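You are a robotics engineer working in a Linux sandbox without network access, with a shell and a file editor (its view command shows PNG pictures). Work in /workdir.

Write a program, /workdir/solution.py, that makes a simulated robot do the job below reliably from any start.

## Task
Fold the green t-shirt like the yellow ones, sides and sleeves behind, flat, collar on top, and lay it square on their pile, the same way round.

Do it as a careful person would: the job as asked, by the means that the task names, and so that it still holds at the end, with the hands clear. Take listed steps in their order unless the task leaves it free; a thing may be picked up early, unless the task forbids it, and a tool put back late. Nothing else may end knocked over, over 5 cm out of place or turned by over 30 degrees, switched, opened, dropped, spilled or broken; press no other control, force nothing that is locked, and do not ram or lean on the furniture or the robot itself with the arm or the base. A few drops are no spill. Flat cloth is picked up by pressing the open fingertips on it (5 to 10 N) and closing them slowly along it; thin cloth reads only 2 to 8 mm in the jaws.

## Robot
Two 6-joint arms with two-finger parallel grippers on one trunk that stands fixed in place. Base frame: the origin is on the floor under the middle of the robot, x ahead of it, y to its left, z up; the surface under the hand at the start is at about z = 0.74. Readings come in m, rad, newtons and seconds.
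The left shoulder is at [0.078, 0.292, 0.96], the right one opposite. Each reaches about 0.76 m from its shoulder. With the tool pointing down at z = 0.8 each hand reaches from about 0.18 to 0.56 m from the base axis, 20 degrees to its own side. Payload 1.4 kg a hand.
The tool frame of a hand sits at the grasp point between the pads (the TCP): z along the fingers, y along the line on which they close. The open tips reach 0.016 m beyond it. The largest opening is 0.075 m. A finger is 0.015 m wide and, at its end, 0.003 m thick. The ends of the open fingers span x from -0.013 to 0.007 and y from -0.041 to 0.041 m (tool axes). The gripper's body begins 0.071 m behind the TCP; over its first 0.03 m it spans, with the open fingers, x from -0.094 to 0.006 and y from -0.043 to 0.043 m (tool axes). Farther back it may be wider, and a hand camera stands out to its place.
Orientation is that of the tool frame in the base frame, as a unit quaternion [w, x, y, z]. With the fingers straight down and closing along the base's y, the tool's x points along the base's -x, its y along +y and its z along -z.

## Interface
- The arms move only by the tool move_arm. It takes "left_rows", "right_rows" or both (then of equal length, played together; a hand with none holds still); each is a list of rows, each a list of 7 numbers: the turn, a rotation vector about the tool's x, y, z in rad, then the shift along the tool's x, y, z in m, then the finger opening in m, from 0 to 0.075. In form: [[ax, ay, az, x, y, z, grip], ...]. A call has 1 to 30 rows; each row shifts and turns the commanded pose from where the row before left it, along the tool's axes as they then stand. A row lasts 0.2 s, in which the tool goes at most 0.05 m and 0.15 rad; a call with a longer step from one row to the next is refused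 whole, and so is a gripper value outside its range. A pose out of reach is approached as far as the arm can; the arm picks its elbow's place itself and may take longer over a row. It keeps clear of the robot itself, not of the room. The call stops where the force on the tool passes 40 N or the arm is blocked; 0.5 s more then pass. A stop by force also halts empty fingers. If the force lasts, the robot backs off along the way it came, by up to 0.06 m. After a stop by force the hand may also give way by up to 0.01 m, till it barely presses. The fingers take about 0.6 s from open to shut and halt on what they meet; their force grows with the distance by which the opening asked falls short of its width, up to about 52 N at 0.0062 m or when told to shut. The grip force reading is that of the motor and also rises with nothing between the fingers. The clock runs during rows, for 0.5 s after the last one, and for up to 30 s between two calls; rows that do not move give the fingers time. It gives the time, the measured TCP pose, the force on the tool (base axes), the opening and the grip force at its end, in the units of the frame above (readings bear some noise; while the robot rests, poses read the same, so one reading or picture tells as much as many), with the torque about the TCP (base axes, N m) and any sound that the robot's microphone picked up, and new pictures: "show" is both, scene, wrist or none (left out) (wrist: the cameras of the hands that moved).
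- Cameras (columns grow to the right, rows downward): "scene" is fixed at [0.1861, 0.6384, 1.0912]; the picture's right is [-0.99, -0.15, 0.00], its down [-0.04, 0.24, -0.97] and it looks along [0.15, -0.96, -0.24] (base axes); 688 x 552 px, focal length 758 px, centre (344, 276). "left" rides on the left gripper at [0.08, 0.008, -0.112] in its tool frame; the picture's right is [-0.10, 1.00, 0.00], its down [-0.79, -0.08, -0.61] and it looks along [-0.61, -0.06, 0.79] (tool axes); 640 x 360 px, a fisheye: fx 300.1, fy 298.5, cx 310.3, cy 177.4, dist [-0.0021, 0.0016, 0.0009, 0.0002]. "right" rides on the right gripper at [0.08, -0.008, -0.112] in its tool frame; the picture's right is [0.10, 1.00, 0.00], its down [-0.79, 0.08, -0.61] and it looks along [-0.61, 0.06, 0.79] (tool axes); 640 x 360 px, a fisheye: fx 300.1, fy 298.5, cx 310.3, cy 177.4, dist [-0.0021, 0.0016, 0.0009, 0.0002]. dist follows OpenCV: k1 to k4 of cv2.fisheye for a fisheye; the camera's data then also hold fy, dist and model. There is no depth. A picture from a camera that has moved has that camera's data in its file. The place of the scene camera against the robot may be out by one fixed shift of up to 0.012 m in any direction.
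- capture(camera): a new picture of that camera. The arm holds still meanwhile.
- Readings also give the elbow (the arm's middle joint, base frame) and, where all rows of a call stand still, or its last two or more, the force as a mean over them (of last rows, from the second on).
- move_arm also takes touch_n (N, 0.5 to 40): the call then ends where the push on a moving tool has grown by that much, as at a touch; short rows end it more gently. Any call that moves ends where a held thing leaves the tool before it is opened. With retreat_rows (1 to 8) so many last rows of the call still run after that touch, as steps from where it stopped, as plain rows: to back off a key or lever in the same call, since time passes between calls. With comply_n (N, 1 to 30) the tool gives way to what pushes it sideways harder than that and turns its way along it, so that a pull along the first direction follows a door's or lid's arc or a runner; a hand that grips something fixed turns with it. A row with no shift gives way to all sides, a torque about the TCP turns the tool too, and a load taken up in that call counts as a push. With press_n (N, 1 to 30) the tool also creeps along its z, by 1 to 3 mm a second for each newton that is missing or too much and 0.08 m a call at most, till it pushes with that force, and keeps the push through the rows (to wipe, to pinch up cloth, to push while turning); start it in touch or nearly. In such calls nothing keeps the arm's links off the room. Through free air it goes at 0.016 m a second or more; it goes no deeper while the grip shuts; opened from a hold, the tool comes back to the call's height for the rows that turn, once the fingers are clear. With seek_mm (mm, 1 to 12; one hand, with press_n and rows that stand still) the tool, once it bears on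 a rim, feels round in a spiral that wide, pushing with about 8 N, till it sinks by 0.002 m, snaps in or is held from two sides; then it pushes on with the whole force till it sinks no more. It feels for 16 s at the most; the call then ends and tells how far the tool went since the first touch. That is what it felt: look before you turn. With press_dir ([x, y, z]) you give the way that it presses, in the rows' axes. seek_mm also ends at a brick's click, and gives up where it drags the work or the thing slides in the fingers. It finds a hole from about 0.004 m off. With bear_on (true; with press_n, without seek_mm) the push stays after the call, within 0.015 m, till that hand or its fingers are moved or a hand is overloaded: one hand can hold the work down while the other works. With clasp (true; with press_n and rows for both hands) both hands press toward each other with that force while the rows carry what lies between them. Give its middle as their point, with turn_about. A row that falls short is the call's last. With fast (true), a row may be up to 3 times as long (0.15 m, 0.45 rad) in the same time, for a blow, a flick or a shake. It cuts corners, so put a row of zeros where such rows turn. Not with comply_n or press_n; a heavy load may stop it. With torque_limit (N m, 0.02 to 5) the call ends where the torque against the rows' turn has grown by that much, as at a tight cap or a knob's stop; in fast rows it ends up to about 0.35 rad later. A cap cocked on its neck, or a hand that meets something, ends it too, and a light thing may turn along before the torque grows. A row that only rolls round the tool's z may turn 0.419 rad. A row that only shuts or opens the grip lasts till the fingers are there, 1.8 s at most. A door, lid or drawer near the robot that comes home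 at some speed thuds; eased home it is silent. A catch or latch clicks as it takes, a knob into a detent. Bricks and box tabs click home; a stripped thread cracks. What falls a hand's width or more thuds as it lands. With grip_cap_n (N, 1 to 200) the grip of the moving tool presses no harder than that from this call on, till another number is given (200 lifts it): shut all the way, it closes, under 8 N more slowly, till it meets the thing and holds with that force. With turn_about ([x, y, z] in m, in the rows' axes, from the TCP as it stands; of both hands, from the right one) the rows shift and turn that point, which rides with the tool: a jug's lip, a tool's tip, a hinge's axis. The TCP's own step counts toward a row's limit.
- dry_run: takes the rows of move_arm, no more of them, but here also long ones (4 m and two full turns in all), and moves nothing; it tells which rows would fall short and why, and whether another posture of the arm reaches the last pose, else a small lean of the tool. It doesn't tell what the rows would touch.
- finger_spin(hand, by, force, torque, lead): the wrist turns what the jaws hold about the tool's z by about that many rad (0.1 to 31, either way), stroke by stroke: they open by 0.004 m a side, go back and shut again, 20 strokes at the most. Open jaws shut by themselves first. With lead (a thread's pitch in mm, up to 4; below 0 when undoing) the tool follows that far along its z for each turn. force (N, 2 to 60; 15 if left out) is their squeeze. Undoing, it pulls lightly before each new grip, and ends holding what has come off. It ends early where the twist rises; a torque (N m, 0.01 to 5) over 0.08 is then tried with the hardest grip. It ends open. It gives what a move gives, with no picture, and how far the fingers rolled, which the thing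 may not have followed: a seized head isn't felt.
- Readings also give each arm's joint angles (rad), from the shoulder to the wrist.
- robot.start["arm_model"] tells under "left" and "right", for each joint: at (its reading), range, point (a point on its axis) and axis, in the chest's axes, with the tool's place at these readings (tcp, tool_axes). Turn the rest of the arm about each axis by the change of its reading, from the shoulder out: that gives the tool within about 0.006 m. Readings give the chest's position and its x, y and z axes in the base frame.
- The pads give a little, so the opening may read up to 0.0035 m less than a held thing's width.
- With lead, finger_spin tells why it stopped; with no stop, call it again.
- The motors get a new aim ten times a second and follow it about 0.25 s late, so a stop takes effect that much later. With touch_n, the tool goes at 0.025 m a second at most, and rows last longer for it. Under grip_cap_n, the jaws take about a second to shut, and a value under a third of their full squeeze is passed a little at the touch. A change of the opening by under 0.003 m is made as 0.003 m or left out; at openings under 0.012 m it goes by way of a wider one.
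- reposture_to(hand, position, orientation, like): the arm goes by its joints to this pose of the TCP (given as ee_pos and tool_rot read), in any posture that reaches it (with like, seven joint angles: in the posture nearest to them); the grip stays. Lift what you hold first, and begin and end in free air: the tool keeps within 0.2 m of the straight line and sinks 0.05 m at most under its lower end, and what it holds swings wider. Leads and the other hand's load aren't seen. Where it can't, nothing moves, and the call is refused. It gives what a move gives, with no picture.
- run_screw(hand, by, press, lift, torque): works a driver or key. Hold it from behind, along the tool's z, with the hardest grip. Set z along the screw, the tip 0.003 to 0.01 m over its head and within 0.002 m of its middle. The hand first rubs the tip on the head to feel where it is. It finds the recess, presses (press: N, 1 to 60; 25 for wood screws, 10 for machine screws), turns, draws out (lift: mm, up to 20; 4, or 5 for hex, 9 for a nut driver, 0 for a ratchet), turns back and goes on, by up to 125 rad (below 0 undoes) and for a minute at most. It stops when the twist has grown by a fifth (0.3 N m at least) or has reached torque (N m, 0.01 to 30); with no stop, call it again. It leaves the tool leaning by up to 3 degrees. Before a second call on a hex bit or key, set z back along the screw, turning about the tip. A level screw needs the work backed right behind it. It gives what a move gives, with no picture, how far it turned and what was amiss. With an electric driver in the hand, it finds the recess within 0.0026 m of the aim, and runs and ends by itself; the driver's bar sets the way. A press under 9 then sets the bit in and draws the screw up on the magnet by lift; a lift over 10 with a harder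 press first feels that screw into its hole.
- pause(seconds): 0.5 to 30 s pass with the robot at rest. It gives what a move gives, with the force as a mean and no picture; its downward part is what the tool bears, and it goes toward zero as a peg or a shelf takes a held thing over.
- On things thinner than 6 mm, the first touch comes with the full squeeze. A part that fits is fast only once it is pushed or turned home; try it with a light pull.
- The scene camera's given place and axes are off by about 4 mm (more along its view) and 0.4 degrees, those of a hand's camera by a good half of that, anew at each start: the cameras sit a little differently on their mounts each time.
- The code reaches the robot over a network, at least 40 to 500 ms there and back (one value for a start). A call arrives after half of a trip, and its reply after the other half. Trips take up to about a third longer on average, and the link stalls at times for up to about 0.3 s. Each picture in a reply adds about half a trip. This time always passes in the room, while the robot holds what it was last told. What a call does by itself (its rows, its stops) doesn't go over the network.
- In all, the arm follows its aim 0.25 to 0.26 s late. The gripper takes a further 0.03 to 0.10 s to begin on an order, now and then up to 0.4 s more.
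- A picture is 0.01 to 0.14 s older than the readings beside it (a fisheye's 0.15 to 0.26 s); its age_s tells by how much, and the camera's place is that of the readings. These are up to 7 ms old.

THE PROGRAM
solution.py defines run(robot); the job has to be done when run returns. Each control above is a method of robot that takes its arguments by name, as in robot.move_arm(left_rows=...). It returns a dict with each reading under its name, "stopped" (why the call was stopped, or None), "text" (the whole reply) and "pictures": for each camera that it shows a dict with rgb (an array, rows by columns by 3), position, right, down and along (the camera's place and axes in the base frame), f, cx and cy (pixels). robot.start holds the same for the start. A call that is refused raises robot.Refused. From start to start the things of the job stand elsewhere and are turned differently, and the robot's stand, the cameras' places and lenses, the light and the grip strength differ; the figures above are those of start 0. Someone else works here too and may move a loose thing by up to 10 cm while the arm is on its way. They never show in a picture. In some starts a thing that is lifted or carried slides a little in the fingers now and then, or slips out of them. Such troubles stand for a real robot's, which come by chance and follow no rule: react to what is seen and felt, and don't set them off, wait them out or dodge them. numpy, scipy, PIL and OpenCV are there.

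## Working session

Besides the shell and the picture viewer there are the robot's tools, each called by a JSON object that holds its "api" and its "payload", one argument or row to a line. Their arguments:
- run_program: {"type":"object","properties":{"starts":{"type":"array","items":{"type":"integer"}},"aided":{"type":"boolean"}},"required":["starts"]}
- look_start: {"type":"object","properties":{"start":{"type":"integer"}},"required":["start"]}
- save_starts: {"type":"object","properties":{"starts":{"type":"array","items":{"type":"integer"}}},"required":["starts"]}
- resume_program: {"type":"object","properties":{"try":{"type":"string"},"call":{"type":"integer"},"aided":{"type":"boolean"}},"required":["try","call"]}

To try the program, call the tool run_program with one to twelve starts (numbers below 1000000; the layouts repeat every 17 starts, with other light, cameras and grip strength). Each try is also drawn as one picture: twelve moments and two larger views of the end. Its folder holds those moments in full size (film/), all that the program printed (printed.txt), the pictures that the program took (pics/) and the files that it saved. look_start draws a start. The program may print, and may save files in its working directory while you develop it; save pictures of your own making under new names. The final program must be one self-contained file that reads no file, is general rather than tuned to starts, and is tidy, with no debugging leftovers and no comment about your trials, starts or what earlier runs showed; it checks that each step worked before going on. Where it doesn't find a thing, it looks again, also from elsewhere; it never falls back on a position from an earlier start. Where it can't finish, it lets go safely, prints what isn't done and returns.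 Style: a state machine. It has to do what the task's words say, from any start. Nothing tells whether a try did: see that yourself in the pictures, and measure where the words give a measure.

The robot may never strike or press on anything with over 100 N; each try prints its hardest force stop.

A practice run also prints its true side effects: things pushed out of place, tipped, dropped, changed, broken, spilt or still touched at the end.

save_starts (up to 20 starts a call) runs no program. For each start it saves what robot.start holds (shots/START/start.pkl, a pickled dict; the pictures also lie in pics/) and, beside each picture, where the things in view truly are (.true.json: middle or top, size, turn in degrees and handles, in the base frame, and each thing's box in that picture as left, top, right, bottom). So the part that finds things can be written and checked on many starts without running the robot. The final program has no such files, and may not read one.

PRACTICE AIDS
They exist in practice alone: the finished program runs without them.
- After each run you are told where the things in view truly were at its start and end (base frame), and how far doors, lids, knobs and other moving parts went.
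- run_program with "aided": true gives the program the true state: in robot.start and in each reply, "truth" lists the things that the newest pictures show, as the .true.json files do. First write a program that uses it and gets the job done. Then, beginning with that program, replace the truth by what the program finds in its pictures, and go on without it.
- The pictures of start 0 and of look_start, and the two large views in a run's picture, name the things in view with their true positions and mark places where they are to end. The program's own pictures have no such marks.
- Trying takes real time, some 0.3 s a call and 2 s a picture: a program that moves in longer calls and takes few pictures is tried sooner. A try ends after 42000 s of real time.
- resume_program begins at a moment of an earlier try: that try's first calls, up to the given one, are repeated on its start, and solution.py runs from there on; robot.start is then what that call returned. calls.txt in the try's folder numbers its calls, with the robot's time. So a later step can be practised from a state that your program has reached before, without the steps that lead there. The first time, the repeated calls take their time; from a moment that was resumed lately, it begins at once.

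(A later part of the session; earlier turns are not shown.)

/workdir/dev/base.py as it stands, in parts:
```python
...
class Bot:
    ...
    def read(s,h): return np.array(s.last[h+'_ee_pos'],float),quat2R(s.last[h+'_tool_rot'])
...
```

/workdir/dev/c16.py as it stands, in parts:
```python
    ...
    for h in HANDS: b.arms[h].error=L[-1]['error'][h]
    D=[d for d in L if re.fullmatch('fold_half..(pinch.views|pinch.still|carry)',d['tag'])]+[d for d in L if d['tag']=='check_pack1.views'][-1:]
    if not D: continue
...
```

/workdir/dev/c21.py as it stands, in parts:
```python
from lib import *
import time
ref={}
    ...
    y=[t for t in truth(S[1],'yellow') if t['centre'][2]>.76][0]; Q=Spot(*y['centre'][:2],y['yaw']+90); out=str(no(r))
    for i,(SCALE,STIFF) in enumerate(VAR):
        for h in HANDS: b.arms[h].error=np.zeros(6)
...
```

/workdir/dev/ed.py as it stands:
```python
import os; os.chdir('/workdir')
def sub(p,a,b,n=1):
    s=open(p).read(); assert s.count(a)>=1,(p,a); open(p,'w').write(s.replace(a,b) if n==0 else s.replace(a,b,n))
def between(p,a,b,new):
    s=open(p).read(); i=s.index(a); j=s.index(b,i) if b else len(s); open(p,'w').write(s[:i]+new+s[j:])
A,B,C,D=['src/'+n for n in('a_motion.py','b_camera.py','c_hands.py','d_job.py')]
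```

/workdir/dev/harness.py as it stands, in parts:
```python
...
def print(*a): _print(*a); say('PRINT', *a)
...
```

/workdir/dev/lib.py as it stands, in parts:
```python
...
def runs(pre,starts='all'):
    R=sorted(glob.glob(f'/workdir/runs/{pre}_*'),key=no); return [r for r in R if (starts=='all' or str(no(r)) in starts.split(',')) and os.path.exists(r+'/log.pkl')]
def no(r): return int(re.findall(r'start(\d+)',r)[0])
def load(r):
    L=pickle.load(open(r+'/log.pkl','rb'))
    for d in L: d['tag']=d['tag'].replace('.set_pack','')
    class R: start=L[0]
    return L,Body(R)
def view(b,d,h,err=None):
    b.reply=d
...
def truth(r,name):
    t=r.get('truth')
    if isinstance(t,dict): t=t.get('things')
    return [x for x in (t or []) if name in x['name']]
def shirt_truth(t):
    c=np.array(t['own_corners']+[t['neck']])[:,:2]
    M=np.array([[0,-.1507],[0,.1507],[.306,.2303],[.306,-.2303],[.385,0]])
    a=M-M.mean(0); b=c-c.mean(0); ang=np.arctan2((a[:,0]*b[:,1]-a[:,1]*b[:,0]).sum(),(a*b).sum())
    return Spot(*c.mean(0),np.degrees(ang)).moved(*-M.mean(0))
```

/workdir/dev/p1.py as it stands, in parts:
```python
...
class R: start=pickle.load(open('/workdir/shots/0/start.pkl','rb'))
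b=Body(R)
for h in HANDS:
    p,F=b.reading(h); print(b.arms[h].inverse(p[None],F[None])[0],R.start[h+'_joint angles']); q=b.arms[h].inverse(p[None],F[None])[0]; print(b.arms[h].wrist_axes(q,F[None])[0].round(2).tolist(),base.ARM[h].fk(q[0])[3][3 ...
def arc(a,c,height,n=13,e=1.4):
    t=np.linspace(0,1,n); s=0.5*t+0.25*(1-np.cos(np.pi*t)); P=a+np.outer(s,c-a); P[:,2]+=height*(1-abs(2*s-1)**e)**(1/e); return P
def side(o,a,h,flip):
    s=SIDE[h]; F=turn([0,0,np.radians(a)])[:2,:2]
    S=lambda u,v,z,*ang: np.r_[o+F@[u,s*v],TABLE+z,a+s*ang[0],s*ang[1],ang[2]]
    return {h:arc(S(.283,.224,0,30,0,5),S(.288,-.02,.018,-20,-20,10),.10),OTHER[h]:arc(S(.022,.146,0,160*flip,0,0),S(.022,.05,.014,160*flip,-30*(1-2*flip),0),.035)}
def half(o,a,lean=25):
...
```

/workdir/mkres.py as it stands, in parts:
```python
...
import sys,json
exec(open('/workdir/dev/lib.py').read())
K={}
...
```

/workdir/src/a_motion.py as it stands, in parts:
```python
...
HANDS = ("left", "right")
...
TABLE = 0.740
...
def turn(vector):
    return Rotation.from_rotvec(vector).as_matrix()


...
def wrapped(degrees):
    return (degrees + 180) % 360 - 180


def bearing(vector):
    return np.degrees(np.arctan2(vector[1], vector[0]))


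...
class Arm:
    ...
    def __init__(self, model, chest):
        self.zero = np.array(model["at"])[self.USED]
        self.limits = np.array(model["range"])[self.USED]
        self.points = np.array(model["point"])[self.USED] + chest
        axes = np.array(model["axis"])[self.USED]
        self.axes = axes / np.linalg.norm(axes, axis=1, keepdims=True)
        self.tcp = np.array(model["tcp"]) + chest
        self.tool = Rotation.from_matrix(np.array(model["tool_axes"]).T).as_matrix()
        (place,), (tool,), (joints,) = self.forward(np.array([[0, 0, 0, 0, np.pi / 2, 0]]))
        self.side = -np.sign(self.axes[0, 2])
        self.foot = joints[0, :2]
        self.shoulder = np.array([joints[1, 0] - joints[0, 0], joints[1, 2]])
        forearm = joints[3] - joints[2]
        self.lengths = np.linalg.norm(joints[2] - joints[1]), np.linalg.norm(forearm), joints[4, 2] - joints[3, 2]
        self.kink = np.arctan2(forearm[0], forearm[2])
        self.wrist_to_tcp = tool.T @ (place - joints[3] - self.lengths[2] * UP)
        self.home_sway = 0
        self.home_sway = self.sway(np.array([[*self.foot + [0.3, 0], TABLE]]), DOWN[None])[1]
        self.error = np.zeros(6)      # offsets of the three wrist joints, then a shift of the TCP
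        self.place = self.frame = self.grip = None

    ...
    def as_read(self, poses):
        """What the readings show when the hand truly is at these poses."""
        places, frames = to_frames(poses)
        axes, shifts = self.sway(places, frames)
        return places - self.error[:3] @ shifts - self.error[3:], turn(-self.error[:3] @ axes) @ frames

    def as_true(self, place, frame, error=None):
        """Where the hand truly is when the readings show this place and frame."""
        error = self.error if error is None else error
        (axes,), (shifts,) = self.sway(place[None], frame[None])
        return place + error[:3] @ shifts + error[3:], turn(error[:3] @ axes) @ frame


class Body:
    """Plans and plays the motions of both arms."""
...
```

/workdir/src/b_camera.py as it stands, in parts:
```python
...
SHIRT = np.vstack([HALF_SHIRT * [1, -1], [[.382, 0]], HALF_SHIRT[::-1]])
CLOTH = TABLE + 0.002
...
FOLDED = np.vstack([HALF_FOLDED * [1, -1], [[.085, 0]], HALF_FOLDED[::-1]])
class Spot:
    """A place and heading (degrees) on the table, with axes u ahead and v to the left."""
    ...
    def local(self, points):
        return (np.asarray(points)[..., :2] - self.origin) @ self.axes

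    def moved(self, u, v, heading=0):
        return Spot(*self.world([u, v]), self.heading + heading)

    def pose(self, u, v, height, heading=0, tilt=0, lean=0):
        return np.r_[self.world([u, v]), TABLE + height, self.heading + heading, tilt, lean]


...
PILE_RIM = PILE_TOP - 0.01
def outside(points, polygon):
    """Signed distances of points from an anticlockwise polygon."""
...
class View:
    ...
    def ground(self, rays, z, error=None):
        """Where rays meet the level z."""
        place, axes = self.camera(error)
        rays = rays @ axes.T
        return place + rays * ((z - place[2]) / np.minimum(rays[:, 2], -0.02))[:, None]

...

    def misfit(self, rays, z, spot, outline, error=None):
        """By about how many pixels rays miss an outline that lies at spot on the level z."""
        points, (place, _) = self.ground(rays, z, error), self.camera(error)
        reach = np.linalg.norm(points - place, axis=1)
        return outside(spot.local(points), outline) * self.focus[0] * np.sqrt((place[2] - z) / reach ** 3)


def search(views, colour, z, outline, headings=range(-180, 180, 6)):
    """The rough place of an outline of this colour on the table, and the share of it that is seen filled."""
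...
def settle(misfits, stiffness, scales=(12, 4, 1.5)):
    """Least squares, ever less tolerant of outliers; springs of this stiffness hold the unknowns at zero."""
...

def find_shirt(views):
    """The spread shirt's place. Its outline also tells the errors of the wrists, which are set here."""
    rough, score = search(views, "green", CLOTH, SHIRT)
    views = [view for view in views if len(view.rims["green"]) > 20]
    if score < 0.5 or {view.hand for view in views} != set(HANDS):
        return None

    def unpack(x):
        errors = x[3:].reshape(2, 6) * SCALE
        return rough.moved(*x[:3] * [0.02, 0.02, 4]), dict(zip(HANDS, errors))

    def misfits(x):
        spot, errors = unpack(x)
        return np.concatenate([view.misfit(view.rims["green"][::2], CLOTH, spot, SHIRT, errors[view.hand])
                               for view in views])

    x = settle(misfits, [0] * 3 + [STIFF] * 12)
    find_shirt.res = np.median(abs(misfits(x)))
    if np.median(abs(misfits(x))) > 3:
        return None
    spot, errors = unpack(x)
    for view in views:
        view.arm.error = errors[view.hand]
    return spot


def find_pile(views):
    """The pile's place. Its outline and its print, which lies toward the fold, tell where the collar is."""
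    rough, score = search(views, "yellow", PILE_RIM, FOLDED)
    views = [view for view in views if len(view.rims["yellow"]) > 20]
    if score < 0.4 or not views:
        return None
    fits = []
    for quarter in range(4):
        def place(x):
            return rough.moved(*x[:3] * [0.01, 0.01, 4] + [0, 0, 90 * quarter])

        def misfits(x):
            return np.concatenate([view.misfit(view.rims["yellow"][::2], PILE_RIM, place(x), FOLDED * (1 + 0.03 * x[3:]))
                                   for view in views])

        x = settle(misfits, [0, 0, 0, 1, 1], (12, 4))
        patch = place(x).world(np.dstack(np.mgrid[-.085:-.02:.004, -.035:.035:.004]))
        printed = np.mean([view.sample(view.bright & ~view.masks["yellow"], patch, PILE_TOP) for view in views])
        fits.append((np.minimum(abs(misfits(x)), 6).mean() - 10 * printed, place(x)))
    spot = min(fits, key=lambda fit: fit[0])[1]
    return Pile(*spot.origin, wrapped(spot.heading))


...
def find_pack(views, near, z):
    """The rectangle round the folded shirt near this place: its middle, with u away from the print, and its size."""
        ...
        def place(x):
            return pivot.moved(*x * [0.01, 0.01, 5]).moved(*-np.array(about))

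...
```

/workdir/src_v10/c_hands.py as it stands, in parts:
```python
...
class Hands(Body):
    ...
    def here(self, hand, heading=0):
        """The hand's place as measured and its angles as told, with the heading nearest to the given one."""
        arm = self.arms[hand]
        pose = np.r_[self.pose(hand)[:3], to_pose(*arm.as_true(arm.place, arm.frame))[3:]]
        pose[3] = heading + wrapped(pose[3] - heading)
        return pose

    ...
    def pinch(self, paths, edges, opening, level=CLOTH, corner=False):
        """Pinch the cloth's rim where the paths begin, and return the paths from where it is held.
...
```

```bash
cd /workdir/dev; sed -i 's/^import time/import time,lib/; s/for i,(SCALE,STIFF) in/for i,(lib.SCALE,lib.STIFF) in/' c21.py; (OMP_NUM_THREADS=1 timeout 550 python c21.py 014 > /tmp/a.txt 2>&1 &) ; OMP_NUM_THREADS=1 timeout 550 python c21.py 016; sleep 10; cat /tmp/a.txt
```

```text
4083 | 0.7 1.9s [-1  0  0  4  2 -1] | 0.9 1.9s [ 0  1  0  4  3 -1] | 0.7 1.6s [-1  1  0  4  3 -1] | 0.8 2.0s [ 0  1 -1  3  4 -1]
4113 | 0.7 1.8s [1 1 0 2 3 0] | 0.7 2.1s [ 1  1 -1  1  5  0] | 0.7 2.0s [0 2 0 2 6 0] | 0.8 1.9s [-1  3  0  2  8  0]
4125 | 0.4 5.0s [ 1 -1  0  3  0 -1] | 0.4 4.8s [ 2  0  0  4  1 -1] | 0.4 5.1s [ 2  1  0  4  1 -1] | 0.4 4.4s [3 2 0 4 3 0]
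4145 | 0.9 1.3s [-4  0  0 12  0  1] | 0.8 1.6s [-3  0  0 14  0  1] | 0.8 1.6s [-4  2  0 14  2  1] | 0.7 1.6s [-4  2  1 14  3  1]
4158 | 0.7 1.7s [-3 -1  0  3 -1 -1] | 0.7 1.4s [-4 -1  0  3  0  0] | 0.7 1.9s [-4 -1  0  3  0  0] | 0.6 1.7s [-5  0  0  4  1  0]
4172 | 0.9 1.8s [ 0 -1 -1 -2  3 -1] | 0.9 1.7s [ 0 -1 -1 -3  3 -1] | 0.8 1.9s [-2  0 -1 -2  4 -1] | 0.8 1.7s [-2  0 -1 -3  4 -1]
4191 | 0.7 1.9s [-1 -7 -1 -4  3 -2] | 0.6 2.0s [-1 -5 -1 -2  2 -2] | 0.7 2.5s [-2 -5 -1 -3  2 -1] | 0.7 2.6s [-3 -3  0 -1  1 -1]
4205 | 0.7 1.9s [ 1 -1  0  3  1 -1] | 0.7 1.9s [ 1 -1  0  3  1  0] | 0.7 1.9s [1 0 0 3 2 0] | 0.6 1.8s [1 1 0 4 2 0]
4232 | 0.8 1.3s [ 2 -4 -1 -1  2 -1] | 0.5 1.7s [ 1 -3  0  4  1  0] | 0.4 1.7s [ 1 -1  0  4  2  0] | 0.4 1.4s [ 1 -1  0  5  2  0]
4245 | 1.1 4.0s [-3 -1  0  4  1  0] | 1.1 4.4s [-1 -3 -1  4  0 -1] | 0.7 2.4s [ 0 -3 -1  3 -1 -1] | 0.6 2.6s [ 0 -2 -1  3  0 -1]
4265 | 0.6 1.6s [ 1  0  0  0  3 -1] | 0.6 1.2s [ 0  1  0  0  3 -1] | 0.6 1.5s [-1  1  0  2  4 -1] | 0.6 1.9s [-1  2  0  2  4 -1]
4268 | 0.6 1.6s [-1  1  0  3  4  0] | 0.6 1.4s [0 1 0 6 2 1] | 0.5 1.6s [0 2 0 5 2 1] | 0.5 1.1s [0 2 0 6 2 1]
([0.05, 0.05, 0.05, 0, 0, 0], 4) angles [ 0.21 -0.08  0.51] [0.27 0.4  0.52] pos [-0.7 -1.2 -0.4  2.2  1.7 -0.6] [1.8 2.3 0.4 3.9 1.3 0.7]
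([0.05, 0.05, 0.05, 0.003, 0.003, 0], 4) angles [0.12 0.02 0.45] [0.29 0.36 0.53] pos [-0.4 -0.9 -0.4  3.3  1.8 -0.5] [1.6 1.9 0.5 4.1 1.4 0.7]
([0.05, 0.05, 0.05, 0.003, 0.003, 0.003], 4) angles [0.26 0.04 0.36] [0.28 0.3  0.53] pos [-0.9 -0.1 -0.3  3.2  2.2 -0.4] [1.7 2.  0.5 3.9 1.7 0.7]
([0.05, 0.05, 0.05, 0.003, 0.003, 0.003], 2) angles [0.3  0.1  0.29] [0.32 0.34 0.59] pos [-1.   0.6 -0.2  3.6  2.9 -0.4] [2.1 1.8 0.5 4.  2.  0.8]
3060 | 0.7 1.8s [-4  2  0  1  5  0] | 0.6 1.7s [-3  1  0  2  4  0] | 0.7 1.8s [-3  1  0  2  4  0] | 0.7 1.6s [-3  1  0  2  4  0]
3079 | 0.8 1.7s [-1  0  0  1  3  0] | 0.7 1.6s [-1  0  0  3  2  0] | 0.7 1.6s [-1  1  0  3  3  0] | 0.7 1.7s [-1  1  0  4  3  0]
3097 | 0.7 2.0s [-3  1  0  2  3  1] | 0.6 1.9s [-3  1  0  1  5  0] | 0.7 1.9s [-2  1  0  1  3  0] | 0.7 1.8s [-2  1  0  1  3  0]
3115 | 0.8 1.9s [ 2 -4  0  2  1 -1] | 0.8 2.4s [ 3 -4  0  3  1 -1] | 0.6 2.3s [ 2 -2  0  3  3 -1] | 0.6 2.1s [ 2 -1  0  4  4 -1]
3133 | 0.5 1.6s [-3  1  0  3 -1 -1] | 0.4 1.7s [-2  1  0  5 -1 -1] | 0.4 1.9s [-2  1  0  4 -1 -1] | 0.4 1.9s [-2  1  0  4  0 -1]
3152 | 0.8 1.5s [-3  1  0  0  5  0] | 0.6 1.6s [-3  0  0  1  3  1] | 0.5 1.7s [-3  1  0  1  4  1] | 0.5 1.4s [-3  1  0  2  4  1]
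3170 | 0.8 1.8s [-3 -1  0 -1  1  0] | 0.7 2.0s [-4 -1  0 -2 -1  0] | 0.5 2.1s [-4 -1  0 -1  1  0] | 0.5 2.0s [-4 -1  0 -1  1  0]
3188 | 0.4 1.7s [-2 -1  0 -1  2 -1] | 0.5 2.0s [-2 -1  0 -2  2 -1] | 0.5 1.7s [-2 -1  0 -2  2 -1] | 0.4 1.4s [-3 -1  0 -1  2 -1]
3206 | 0.9 2.0s [-1  1  0  3  2 -1] | 0.6 1.6s [-2  1  0  4  1  0] | 0.5 2.2s [-1  3  1  4  1  0] | 0.6 1.6s [ 0  3  0  4 -1 -1]
3224 | 0.7 1.9s [ 0 -1  0  3 -1 -1] | 0.6 3.2s [ 1  0  0  5  0 -1] | 0.5 2.0s [ 1  0  0  4  1 -1] | 0.5 4.1s [ 1  0  0  4  1 -1]
3244 | 1.1 1.5s [-5  1  0  5  1  1] | 0.8 1.2s [-3  0  0  9  0  1] | 0.7 1.9s [-3  2  1  8  1  1] | 0.6 1.4s [-3  2  1  9  1  1]
3263 | 0.5 1.3s [ 0 -1  0  1  4  0] | 0.4 1.8s [ 0 -1  0  2  3  0] | 0.4 2.1s [0 0 0 2 4 0] | 0.4 1.8s [0 0 0 2 5 0]
([0.05, 0.05, 0.05, 0, 0, 0], 4) angles [0.12 0.02 0.12] [0.49 0.39 0.35] pos [-1.9 -0.1 -0.   1.7  2.1 -0.3] [2.  1.4 0.2 1.8 1.9 0.6]
([0.05, 0.05, 0.05, 0.003, 0.003, 0], 4) angles [0.02 0.03 0.05] [0.45 0.37 0.36] pos [-1.6 -0.2  0.1  2.5  1.6 -0.2] [1.9 1.4 0.3 2.8 1.8 0.6]
([0.05, 0.05, 0.05, 0.003, 0.003, 0.003], 4) angles [0.11 0.1  0.03] [0.46 0.34 0.4 ] pos [-1.6  0.5  0.1  2.6  2.1 -0.2] [1.7 1.3 0.3 2.4 1.5 0.6]
([0.05, 0.05, 0.05, 0.003, 0.003, 0.003], 2) angles [0.12 0.14 0.03] [0.47 0.32 0.41] pos [-1.4  0.7  0.1  2.8  2.2 -0.2] [1.9 1.3 0.3 2.6 1.7 0.7]
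```

```bash
cd /workdir
python - <<'E'
exec(open('dev/ed.py').read())
sub(A,"self.error = np.zeros(6)      # offsets of the three wrist joints, then a shift of the TCP","self.error = np.zeros(3)      # by how much the three wrist joints are truly off their readings")
sub(A,"return places - self.error[:3] @ shifts - self.error[3:], turn(-self.error[:3] @ axes) @ frames","return places - self.error @ shifts, turn(-self.error @ axes) @ frames")
sub(A,"return place + error[:3] @ shifts + error[3:], turn(error[:3] @ axes) @ frame","return place + error @ shifts, turn(error @ axes) @ frame")
between(B,"def find_shirt","def find_pile",'''def find_shirt(views):
    """The spread shirt's place. Its outline also tells the errors of the wrists, which are set here."""
    rough, score = search(views, "green", CLOTH, SHIRT)
    rims = [(view, view.rim_near("green", CLOTH, rough, SHIRT)) for view in views]
    if score < 0.5 or {view.hand for view, rays in rims if len(rays) > 10} != set(HANDS):
        return None

    def unpack(x):
        return rough.moved(*x[:3] * [0.02, 0.02, 4]), dict(zip(HANDS, 0.05 * x[3:].reshape(2, 3)))

    def misfits(x):
        spot, errors = unpack(x)
        return np.concatenate([view.misfit(rays, CLOTH, spot, SHIRT, errors[view.hand]) for view, rays in rims])

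    x = settle(misfits, [0] * 3 + [4] * 6)
    if np.median(abs(misfits(x))) > 3.5:
        return None
    spot, errors = unpack(x)
    for view in views:
        view.arm.error = errors[view.hand]
    return spot


''')
sub(B,'''    def misfit(self, rays, z, spot''','''    def rim_near(self, colour, z, spot, outline):
        """Every other ray to the rim of this colour near an outline that lies at spot on the level z."""
        rays = self.rims[colour][::2]
        return rays[abs(outside(spot.local(self.ground(rays, z)), outline)) < 0.06]

    def misfit(self, rays, z, spot''')
sub(B,'''    views = [view for view in views if len(view.rims["yellow"]) > 20]
    if score < 0.4 or not views:''','''    rims = [(view, view.rim_near("yellow", PILE_RIM, rough, FOLDED)) for view in views]
    if score < 0.4 or sum(len(rays) for _, rays in rims) < 20:''')
sub(B,'''            return np.concatenate([view.misfit(view.rims["yellow"][::2], PILE_RIM, place(x), FOLDED * (1 + 0.03 * x[3:]))
                                   for view in views])''','''            outline = FOLDED * (1 + 0.03 * x[3:])
            return np.concatenate([view.misfit(rays, PILE_RIM, place(x), outline) for view, rays in rims])''')
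sub('dev/lib.py',"    return L,Body(R)\n","""    b=Body(R)
    if len(L[-1]['error']['left'])==6:
        if not os.path.exists(r+'/cal.pkl'):
            S=[d for d in L if d['tag']=='survey1.views']; assert find_shirt([view(b,d,h) for d in [L[0],S[0],S[3]] for h in HANDS])
            pickle.dump({h:b.arms[h].error for h in HANDS},open(r+'/cal.pkl','wb'))
        L[-1]['error']=pickle.load(open(r+'/cal.pkl','rb'))
    for h in HANDS: b.arms[h].error=L[-1]['error'][h]
    return L,b
""")
E
cd dev; cat > c22.py <<'E'
from lib import *
# usage: c22.py RUN : tow trace in the true pile frame; rigid fit of material points
mm=lambda a:str((np.asarray(a)*1000).round().astype(int).tolist()).replace(' ','').ljust(15)
out={}
for r in runs(*sys.argv[1:3]):
    L,b=load(r); y=[t for d in L for t in truth(d,'yellow') if t['centre'][2]>.76][0]; Q=Spot(*y['centre'][:2],y['yaw']+90)
    D=[d for d in L if re.fullmatch('tow1.(pinch.views|pinch.still|carry)',d['tag'])]+[d for d in L if d['tag']=='check_pile1.views'][-1:]
    C=[d for d in L if d['tag']=='check_pack1.views'][-2:]; P,size=find_pack([view(b,d,'right') for d in C],np.array(C[-1]['job']['pack'][:2]),TABLE+.01)
    print(no(r),'v',no(r)//17%12,'pack',mm(Q.local(P.origin)),round(wrapped(P.heading-Q.heading+180)-180),mm(size),'used',mm(Q.local(D[0]['job']['pack'])),round(wrapped(D[0]['job']['pack'][2]-Q.heading+180)-180)); T=[]
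    for d in D:
        g=truth(d,'green')[0]; b.reply=d; c=np.array(g['own_corners']); p=b.pose('right'); loc=lambda p:np.r_[Q.local(p),p[2]-TABLE]
        hem,neck,hand=loc(c[:2].mean(0)),loc(g['neck']),loc(p); tail=(hem+neck)/2; T.append(np.r_[hand,hem,neck])
        print('  ',d['tag'][-11:].ljust(11),'hand',mm(hand),mm([wrapped(p[3]-Q.heading)/1000,p[4]/1000,p[5]/1000]),'hem',mm(hem),'neck',mm(neck),'dir %.0f %.0f'%(bearing(hand-hem),bearing(hand-neck)),'len %.0f %.0f'%(1000*np.linalg.norm((hand-hem)[:2]),1000*np.linalg.norm((hand-neck)[:2])))
    out[no(r)]=np.array(T)
pickle.dump(out,open('tow_%s.pkl'%sys.argv[1],'wb'))
E
OMP_NUM_THREADS=1 python c22.py 016
```

```text
4083 v 0 pack [-93,462]       -200 [189,205]       used [-89,460]       -201
   pinch.views hand [24,511,56]     [100,-2,11]     hem [-155,497,11]   neck [-171,484,10]   dir 4 8 len 179 196
   pinch.still hand [13,511,10]     [98,1,11]       hem [-140,505,12]   neck [-156,494,11]   dir 2 6 len 153 170
   tow1.carry  hand [143,259,22]    [32,1,19]       hem [120,412,12]    neck [106,425,12]    dir -81 -77 len 155 170
   tow1.carry  hand [112,114,82]    [2,8,17]        hem [175,229,12]    neck [169,248,11]    dir -119 -113 len 131 146
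   tow1.carry  hand [70,33,87]      [-14,10,13]     hem [160,131,11]    neck [160,151,11]    dir -133 -127 len 133 149
   tow1.carry  hand [4,-31,81]      [-30,11,8]      hem [125,55,12]     neck [129,69,15]     dir -145 -142 len 148 160
   tow1.carry  hand [-74,-69,54]    [-47,12,6]      hem [79,2,50]       neck [81,15,50]      dir -155 -152 len 169 177
   pile1.views hand [-56,5,274]     [55,-12,-9]     hem [75,0,50]       neck [77,14,50]      dir 178 -176 len 131 133
4113 v 1 pack [-193,466]      -176 [200,204]       used [-208,470]      -176
   pinch.views hand [-106,552,54]   [126,-2,7]      hem [-260,468,10]   neck [-283,458,2]    dir 29 28 len 175 200
   pinch.still hand [-117,549,8]    [124,0,7]       hem [-251,475,10]   neck [-273,465,2]    dir 29 28 len 153 177
   tow1.carry  hand [128,334,14]    [50,-1,22]      hem [48,467,10]     neck [38,486,2]      dir -59 -59 len 155 176
   tow1.carry  hand [130,160,63]    [17,7,19]       hem [140,300,10]    neck [142,322,2]     dir -94 -94 len 140 162
   tow1.carry  hand [88,65,96]      [-4,9,14]       hem [145,165,10]    neck [154,186,2]     dir -120 -119 len 116 139
   tow1.carry  hand [15,-13,94]     [-24,11,11]     hem [111,91,14]     neck [125,104,7]     dir -133 -133 len 142 161
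   tow1.carry  hand [-77,-50,48]    [-47,13,9]      hem [64,40,52]      neck [80,47,44]      dir -148 -149 len 167 184
   pile1.views hand [-55,-7,271]    [63,-13,-9]     hem [54,34,51]      neck [69,43,46]      dir -159 -158 len 116 134
4125 v 2 pack [-326,347]      -156 [213,187]       used [-332,347]      -148
   pinch.views hand [-283,448,52]   [153,0,7]       hem [-370,308,12]   neck [-409,312,2]    dir 58 47 len 165 186
   pinch.still hand [-286,436,7]    [151,2,6]       hem [-363,318,14]   neck [-402,323,2]    dir 57 44 len 141 162
   tow1.carry  hand [32,305,23]     [83,4,13]       hem [-95,370,13]    neck [-96,408,2]     dir -27 -39 len 143 165
   tow1.carry  hand [112,143,112]   [51,8,13]       hem [77,231,8]      neck [93,270,2]      dir -69 -82 len 95 129
   tow1.carry  hand [94,33,127]     [25,10,10]      hem [115,119,10]    neck [151,138,2]     dir -104 -119 len 88 119
   tow1.carry  hand [23,-41,129]    [-8,11,9]       hem [106,54,38]     neck [128,44,19]     dir -131 -141 len 126 135
   tow1.carry  hand [-84,-42,59]    [-46,10,8]      hem [58,11,51]      neck [82,-9,42]      dir -159 -169 len 151 169
   pile1.views hand [-48,-31,280]   [91,-10,-9]     hem [58,11,50]      neck [82,-9,42]      dir -159 -170 len 114 132
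4145 v 3 pack [-369,361]      -147 [206,203]       used [-393,365]      -147
   pinch.views hand [-328,458,49]   [154,-2,7]      hem [-397,317,12]   neck [-440,314,2]    dir 64 52 len 157 182
   pinch.still hand [-330,457,5]    [153,-1,7]      hem [-395,326,13]   neck [-438,326,2]    dir 64 51 len 147 170
   tow1.carry  hand [3,337,13]      [79,-3,20]      hem [-134,400,12]   neck [-137,439,2]    dir -24 -36 len 151 173
   tow1.carry  hand [99,177,73]     [51,1,26]       hem [32,289,12]     neck [49,325,2]      dir -59 -71 len 131 156
   tow1.carry  hand [99,64,128]     [27,4,23]       hem [122,150,12]    neck [158,162,2]     dir -105 -121 len 89 114
   tow1.carry  hand [33,-26,129]    [-6,7,18]       hem [108,69,26]     neck [132,57,2]      dir -128 -140 len 121 129
   tow1.carry  hand [-68,-39,48]    [-45,11,16]     hem [69,32,50]      neck [101,12,40]     dir -152 -163 len 155 176
   pile1.views hand [-56,-31,265]   [86,-12,-8]     hem [67,27,53]      neck [90,0,42]       dir -155 -168 len 136 149
4158 v 4 pack [-206,259]      -159 [186,179]       used [-215,262]      -159
   pinch.views hand [-150,352,50]   [141,0,7]       hem [-278,233,8]    neck [-286,229,6]    dir 43 42 len 175 183
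   pinch.still hand [-154,345,6]    [140,2,7]       hem [-271,242,10]   neck [-280,242,8]    dir 41 39 len 157 163
   tow1.carry  hand [118,271,19]    [78,-1,31]      hem [-9,360,10]     neck [-12,368,9]     dir -35 -37 len 155 162
   tow1.carry  hand [126,110,75]    [34,16,19]      hem [117,245,10]    neck [121,253,8]     dir -86 -88 len 135 142
   tow1.carry  hand [85,20,77]      [8,20,12]       hem [143,146,10]    neck [152,150,8]     dir -115 -117 len 138 146
   tow1.carry  hand [16,-40,80]     [-17,23,10]     hem [121,59,16]     neck [128,60,22]     dir -137 -139 len 145 150
   tow1.carry  hand [-77,-51,49]    [-47,24,9]      hem [76,7,50]       neck [78,4,49]       dir -159 -160 len 164 165
   pile1.views hand [-42,-49,272]   [105,-10,-8]    hem [77,8,50]       neck [79,5,49]       dir -154 -156 len 131 132
4172 v 5 pack [82,356]        -215 [209,190]       used [81,365]        -215
   pinch.views hand [200,363,49]    [85,-1,8]       hem [42,378,8]      neck [7,404,2]       dir -6 -12 len 159 197
   pinch.still hand [196,378,12]    [84,1,8]        hem [53,382,8]      neck [25,413,2]      dir -1 -11 len 143 174
   tow1.carry  hand [200,147,38]    [20,19,9]       hem [189,284,8]     neck [215,316,2]     dir -86 -95 len 138 170
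   tow1.carry  hand [100,72,99]     [-20,25,8]      hem [163,150,8]     neck [205,159,2]     dir -129 -140 len 101 137
   tow1.carry  hand [42,25,100]     [-34,25,8]      hem [131,103,9]     neck [168,100,2]     dir -139 -149 len 118 146
   tow1.carry  hand [-14,-20,99]    [-42,25,8]      hem [100,63,34]     neck [127,44,16]     dir -144 -155 len 141 155
   tow1.carry  hand [-78,-50,55]    [-50,27,7]      hem [59,31,49]      neck [95,12,42]      dir -149 -160 len 159 184
   pile1.views hand [-64,10,272]    [46,-11,-9]     hem [51,27,49]      neck [87,8,42]       dir -171 179 len 116 151
4191 v 6 pack [27,345]        -191 [190,194]       used [19,357]        -192
   pinch.views hand [133,403,48]    [111,-3,9]      hem [-25,370,14]    neck [-51,372,2]     dir 12 9 len 161 187
   pinch.still hand [116,416,14]    [109,-1,9]      hem [-14,378,16]    neck [-39,379,2]     dir 16 13 len 136 159
   tow1.carry  hand [209,180,16]    [38,11,15]      hem [162,305,16]    neck [161,330,2]     dir -69 -72 len 133 157
   tow1.carry  hand [114,75,120]    [-6,22,11]      hem [152,145,14]    neck [167,167,2]     dir -119 -120 len 80 106
   tow1.carry  hand [49,26,120]     [-27,23,10]     hem [118,98,16]     neck [135,111,2]     dir -134 -135 len 99 121
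   tow1.carry  hand [-18,-20,118]   [-41,23,9]      hem [83,62,50]      neck [103,65,27]     dir -141 -145 len 130 148
   tow1.carry  hand [-91,-56,54]    [-49,23,9]      hem [31,32,54]      neck [60,38,42]      dir -144 -148 len 151 178
   pile1.views hand [-61,-15,273]   [66,-12,-10]    hem [31,33,52]      neck [59,39,42]      dir -152 -156 len 104 132
4205 v 7 pack [-53,433]       -172 [194,184]       used [-50,431]       -172
   pinch.views hand [33,514,55]     [128,0,7]       hem [-114,452,10]   neck [-135,419,8]    dir 23 29 len 160 193
   pinch.still hand [16,508,8]      [127,1,7]       hem [-102,464,12]   neck [-120,437,8]    dir 20 28 len 126 153
   tow1.carry  hand [221,286,22]    [51,8,17]       hem [187,412,11]    neck [160,429,8]     dir -75 -67 len 131 156
   tow1.carry  hand [153,127,105]   [9,19,11]       hem [210,196,10]    neck [200,229,5]     dir -130 -115 len 90 112
   tow1.carry  hand [89,49,142]     [-14,20,7]      hem [153,68,14]     neck [156,96,4]      dir -163 -145 len 67 82
   tow1.carry  hand [12,-14,135]    [-31,17,5]      hem [111,28,38]     neck [120,50,29]     dir -157 -149 len 107 125
   tow1.carry  hand [-81,-49,56]    [-48,10,2]      hem [57,-10,52]     neck [74,6,54]       dir -164 -161 len 144 164
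   pile1.views hand [-40,41,280]    [-105,11,-9]    hem [57,-10,51]     neck [74,7,53]       dir 152 163 len 110 119
4232 v 8 pack [-204,483]      -180 [198,174]       used [-210,493]      -180
   pinch.views hand [-99,558,51]    [121,0,8]       hem [-264,480,10]   neck [-296,493,2]    dir 25 18 len 183 208
   pinch.still hand [-125,554,7]    [120,3,7]       hem [-255,487,10]   neck [-287,503,2]    dir 27 17 len 146 169
   tow1.carry  hand [134,332,14]    [50,15,33]      hem [55,456,12]     neck [70,488,3]      dir -58 -68 len 147 169
   tow1.carry  hand [140,151,46]    [19,29,30]      hem [149,290,13]    neck [181,306,3]     dir -94 -105 len 139 161
   tow1.carry  hand [109,44,75]     [2,32,25]       hem [161,158,13]    neck [196,165,2]     dir -115 -126 len 125 149
   tow1.carry  hand [29,-31,74]     [-20,36,17]     hem [126,69,18]     neck [159,59,11]     dir -134 -145 len 140 159
   tow1.carry  hand [-69,-48,48]    [-49,40,12]     hem [71,23,52]      neck [97,-2,42]      dir -153 -165 len 157 173
   pile1.views hand [-57,-15,272]   [61,-10,-9]     hem [52,12,52]      neck [80,-10,43]     dir -166 -178 len 113 137
4245 v 9 pack [87,386]        -201 [190,199]       used [85,401]        -197
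   pinch.views hand [189,432,50]    [103,-1,7]      hem [24,395,10]     neck [8,422,2]       dir 13 3 len 169 181
   pinch.still hand [184,430,8]     [101,1,7]       hem [36,403,11]     neck [22,431,3]      dir 10 -0 len 150 161
   tow1.carry  hand [247,186,18]    [24,25,12]      hem [222,337,11]    neck [250,351,5]     dir -81 -91 len 153 165
   tow1.carry  hand [140,96,98]     [-21,37,8]      hem [203,195,10]    neck [233,187,2]     dir -122 -136 len 117 130
   tow1.carry  hand [71,45,106]     [-39,38,6]      hem [152,123,10]    neck [179,107,2]     dir -137 -150 len 112 125
   tow1.carry  hand [3,-7,109]      [-46,38,5]      hem [115,79,17]     neck [127,53,11]     dir -143 -154 len 141 137
   tow1.carry  hand [-61,-62,60]    [-47,38,2]      hem [70,45,50]      neck [89,20,51]      dir -141 -151 len 169 171
   pile1.views hand [-62,8,270]     [47,-12,-9]     hem [65,39,50]      neck [83,14,51]      dir -166 -178 len 130 144
4265 v 10 pack [201,396]       -224 [191,192]       used [198,395]       -224
   pinch.views hand [319,385,54]    [76,0,8]        hem [140,436,8]     neck [128,451,7]     dir -16 -19 len 187 202
   pinch.still hand [319,404,8]     [76,1,8]        hem [158,442,9]     neck [151,456,7]     dir -13 -17 len 165 176
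   tow1.carry  hand [263,144,15]    [2,25,14]       hem [304,302,9]     neck [317,308,8]     dir -105 -108 len 163 172
   tow1.carry  hand [131,86,118]    [-39,38,9]      hem [215,147,9]     neck [229,144,9]     dir -144 -150 len 104 114
   tow1.carry  hand [56,43,119]     [-50,39,9]      hem [155,94,10]     neck [168,89,8]      dir -153 -158 len 112 121
   tow1.carry  hand [-13,-8,119]    [-50,40,9]      hem [112,67,24]     neck [122,61,27]     dir -149 -153 len 145 151
   tow1.carry  hand [-81,-57,53]    [-50,41,9]      hem [68,41,48]      neck [74,30,48]      dir -147 -151 len 179 178
   pile1.views hand [-5,57,276]     [-142,12,-9]    hem [63,39,50]      neck [69,27,48]      dir 165 158 len 71 80
4268 v 11 pack [39,485]        -189 [201,182]       used [50,483]        -190
   pinch.views hand [141,540,52]    [111,0,8]       hem [-8,482,10]     neck [-38,496,2]     dir 21 14 len 160 184
   pinch.still hand [136,542,9]     [110,1,8]       hem [1,489,9]       neck [-27,509,2]     dir 22 12 len 146 167
   tow1.carry  hand [243,263,18]    [29,23,15]      hem [215,407,8]     neck [239,434,2]     dir -79 -88 len 148 172
   tow1.carry  hand [151,127,111]   [-10,37,10]     hem [195,214,8]     neck [230,228,2]     dir -117 -128 len 98 128
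   tow1.carry  hand [84,54,142]     [-28,39,7]      hem [134,98,10]     neck [173,99,2]      dir -139 -153 len 67 100
   tow1.carry  hand [12,-15,132]    [-39,39,8]      hem [107,62,22]     neck [128,47,5]      dir -141 -152 len 123 131
   tow1.carry  hand [-70,-62,56]    [-49,41,6]      hem [65,32,50]      neck [98,16,42]      dir -145 -155 len 165 185
   pile1.views hand [-49,10,276]    [43,-11,-10]    hem [54,29,50]      neck [88,16,41]      dir -170 -177 len 105 137
```

```bash
cd /workdir/dev; OMP_NUM_THREADS=1 python - <<'E'
from lib import *
for r in runs('016','4083,4232,4268'):
    L,b=load(r); print(no(r))
    for d in L:
        if re.match('tow1|check_pile1',d['tag']):
            b.reply=d; y=sorted(truth(d,'yellow'),key=lambda t:-t['centre'][2])
            print('  ',d['tag'],(b.pose('right')*[1000,1000,1000,1,1,1]).round(),d['right_wrist_force'],y[0]['centre'] if d['pictures'] else '')
print(truth(L[-2],'green'),truth(L[-2],'yellow'))
E
python - <<'E'
from PIL import Image
import glob
print(sorted(glob.glob('/workdir/runs/016_start4268/film/*')))
E
O=v1 OMP_NUM_THREADS=1 python c14.py 016 4125,4145,4083,4232 6 check_pile1 check_pile2 check_pile3; python tags.py 4 250 016 4268,4172,4158,4145,4125,4265 check_pile1.set_pack.views#0/right/100,0,540,300 check_pile1.set_pack.views#1/right/100,0,540,300 tow1.carry#3/scene/120,20,520,260 tow1.carry#4/scene/120,20,520,260
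```

```text
4083
   tow1.pinch.hover.go [420.  65. 796. 111.  -2.  11.] [-1.2, -1.8, 0.2] 
['/workdir/runs/016_start4268/film/00_0s.png', '/workdir/runs/016_start4268/film/01_16s.png', '/workdir/runs/016_start4268/film/02_36s.png', '/workdir/runs/016_start4268/film/03_48s.png', '/workdir/runs/016_start4268/film/04_60s.png', '/workdir/runs/016_start4268/film/05_76s.png', '/workdir/runs/016_start4268/film/06_82s.png', '/workdir/runs/016_start4268/film/07_94s.png', '/workdir/runs/016_start4268/film/08_107s.png', '/workdir/runs/016_start4268/film/09_119s.png', '/workdir/runs/016_start4268/film/10_124s.png', '/workdir/runs/016_start4268/film/11_135s.png']
(1564, 1500)Traceback (most recent call last):
  File "<stdin>", line 7, in <module>
IndexError: list index out of range
```

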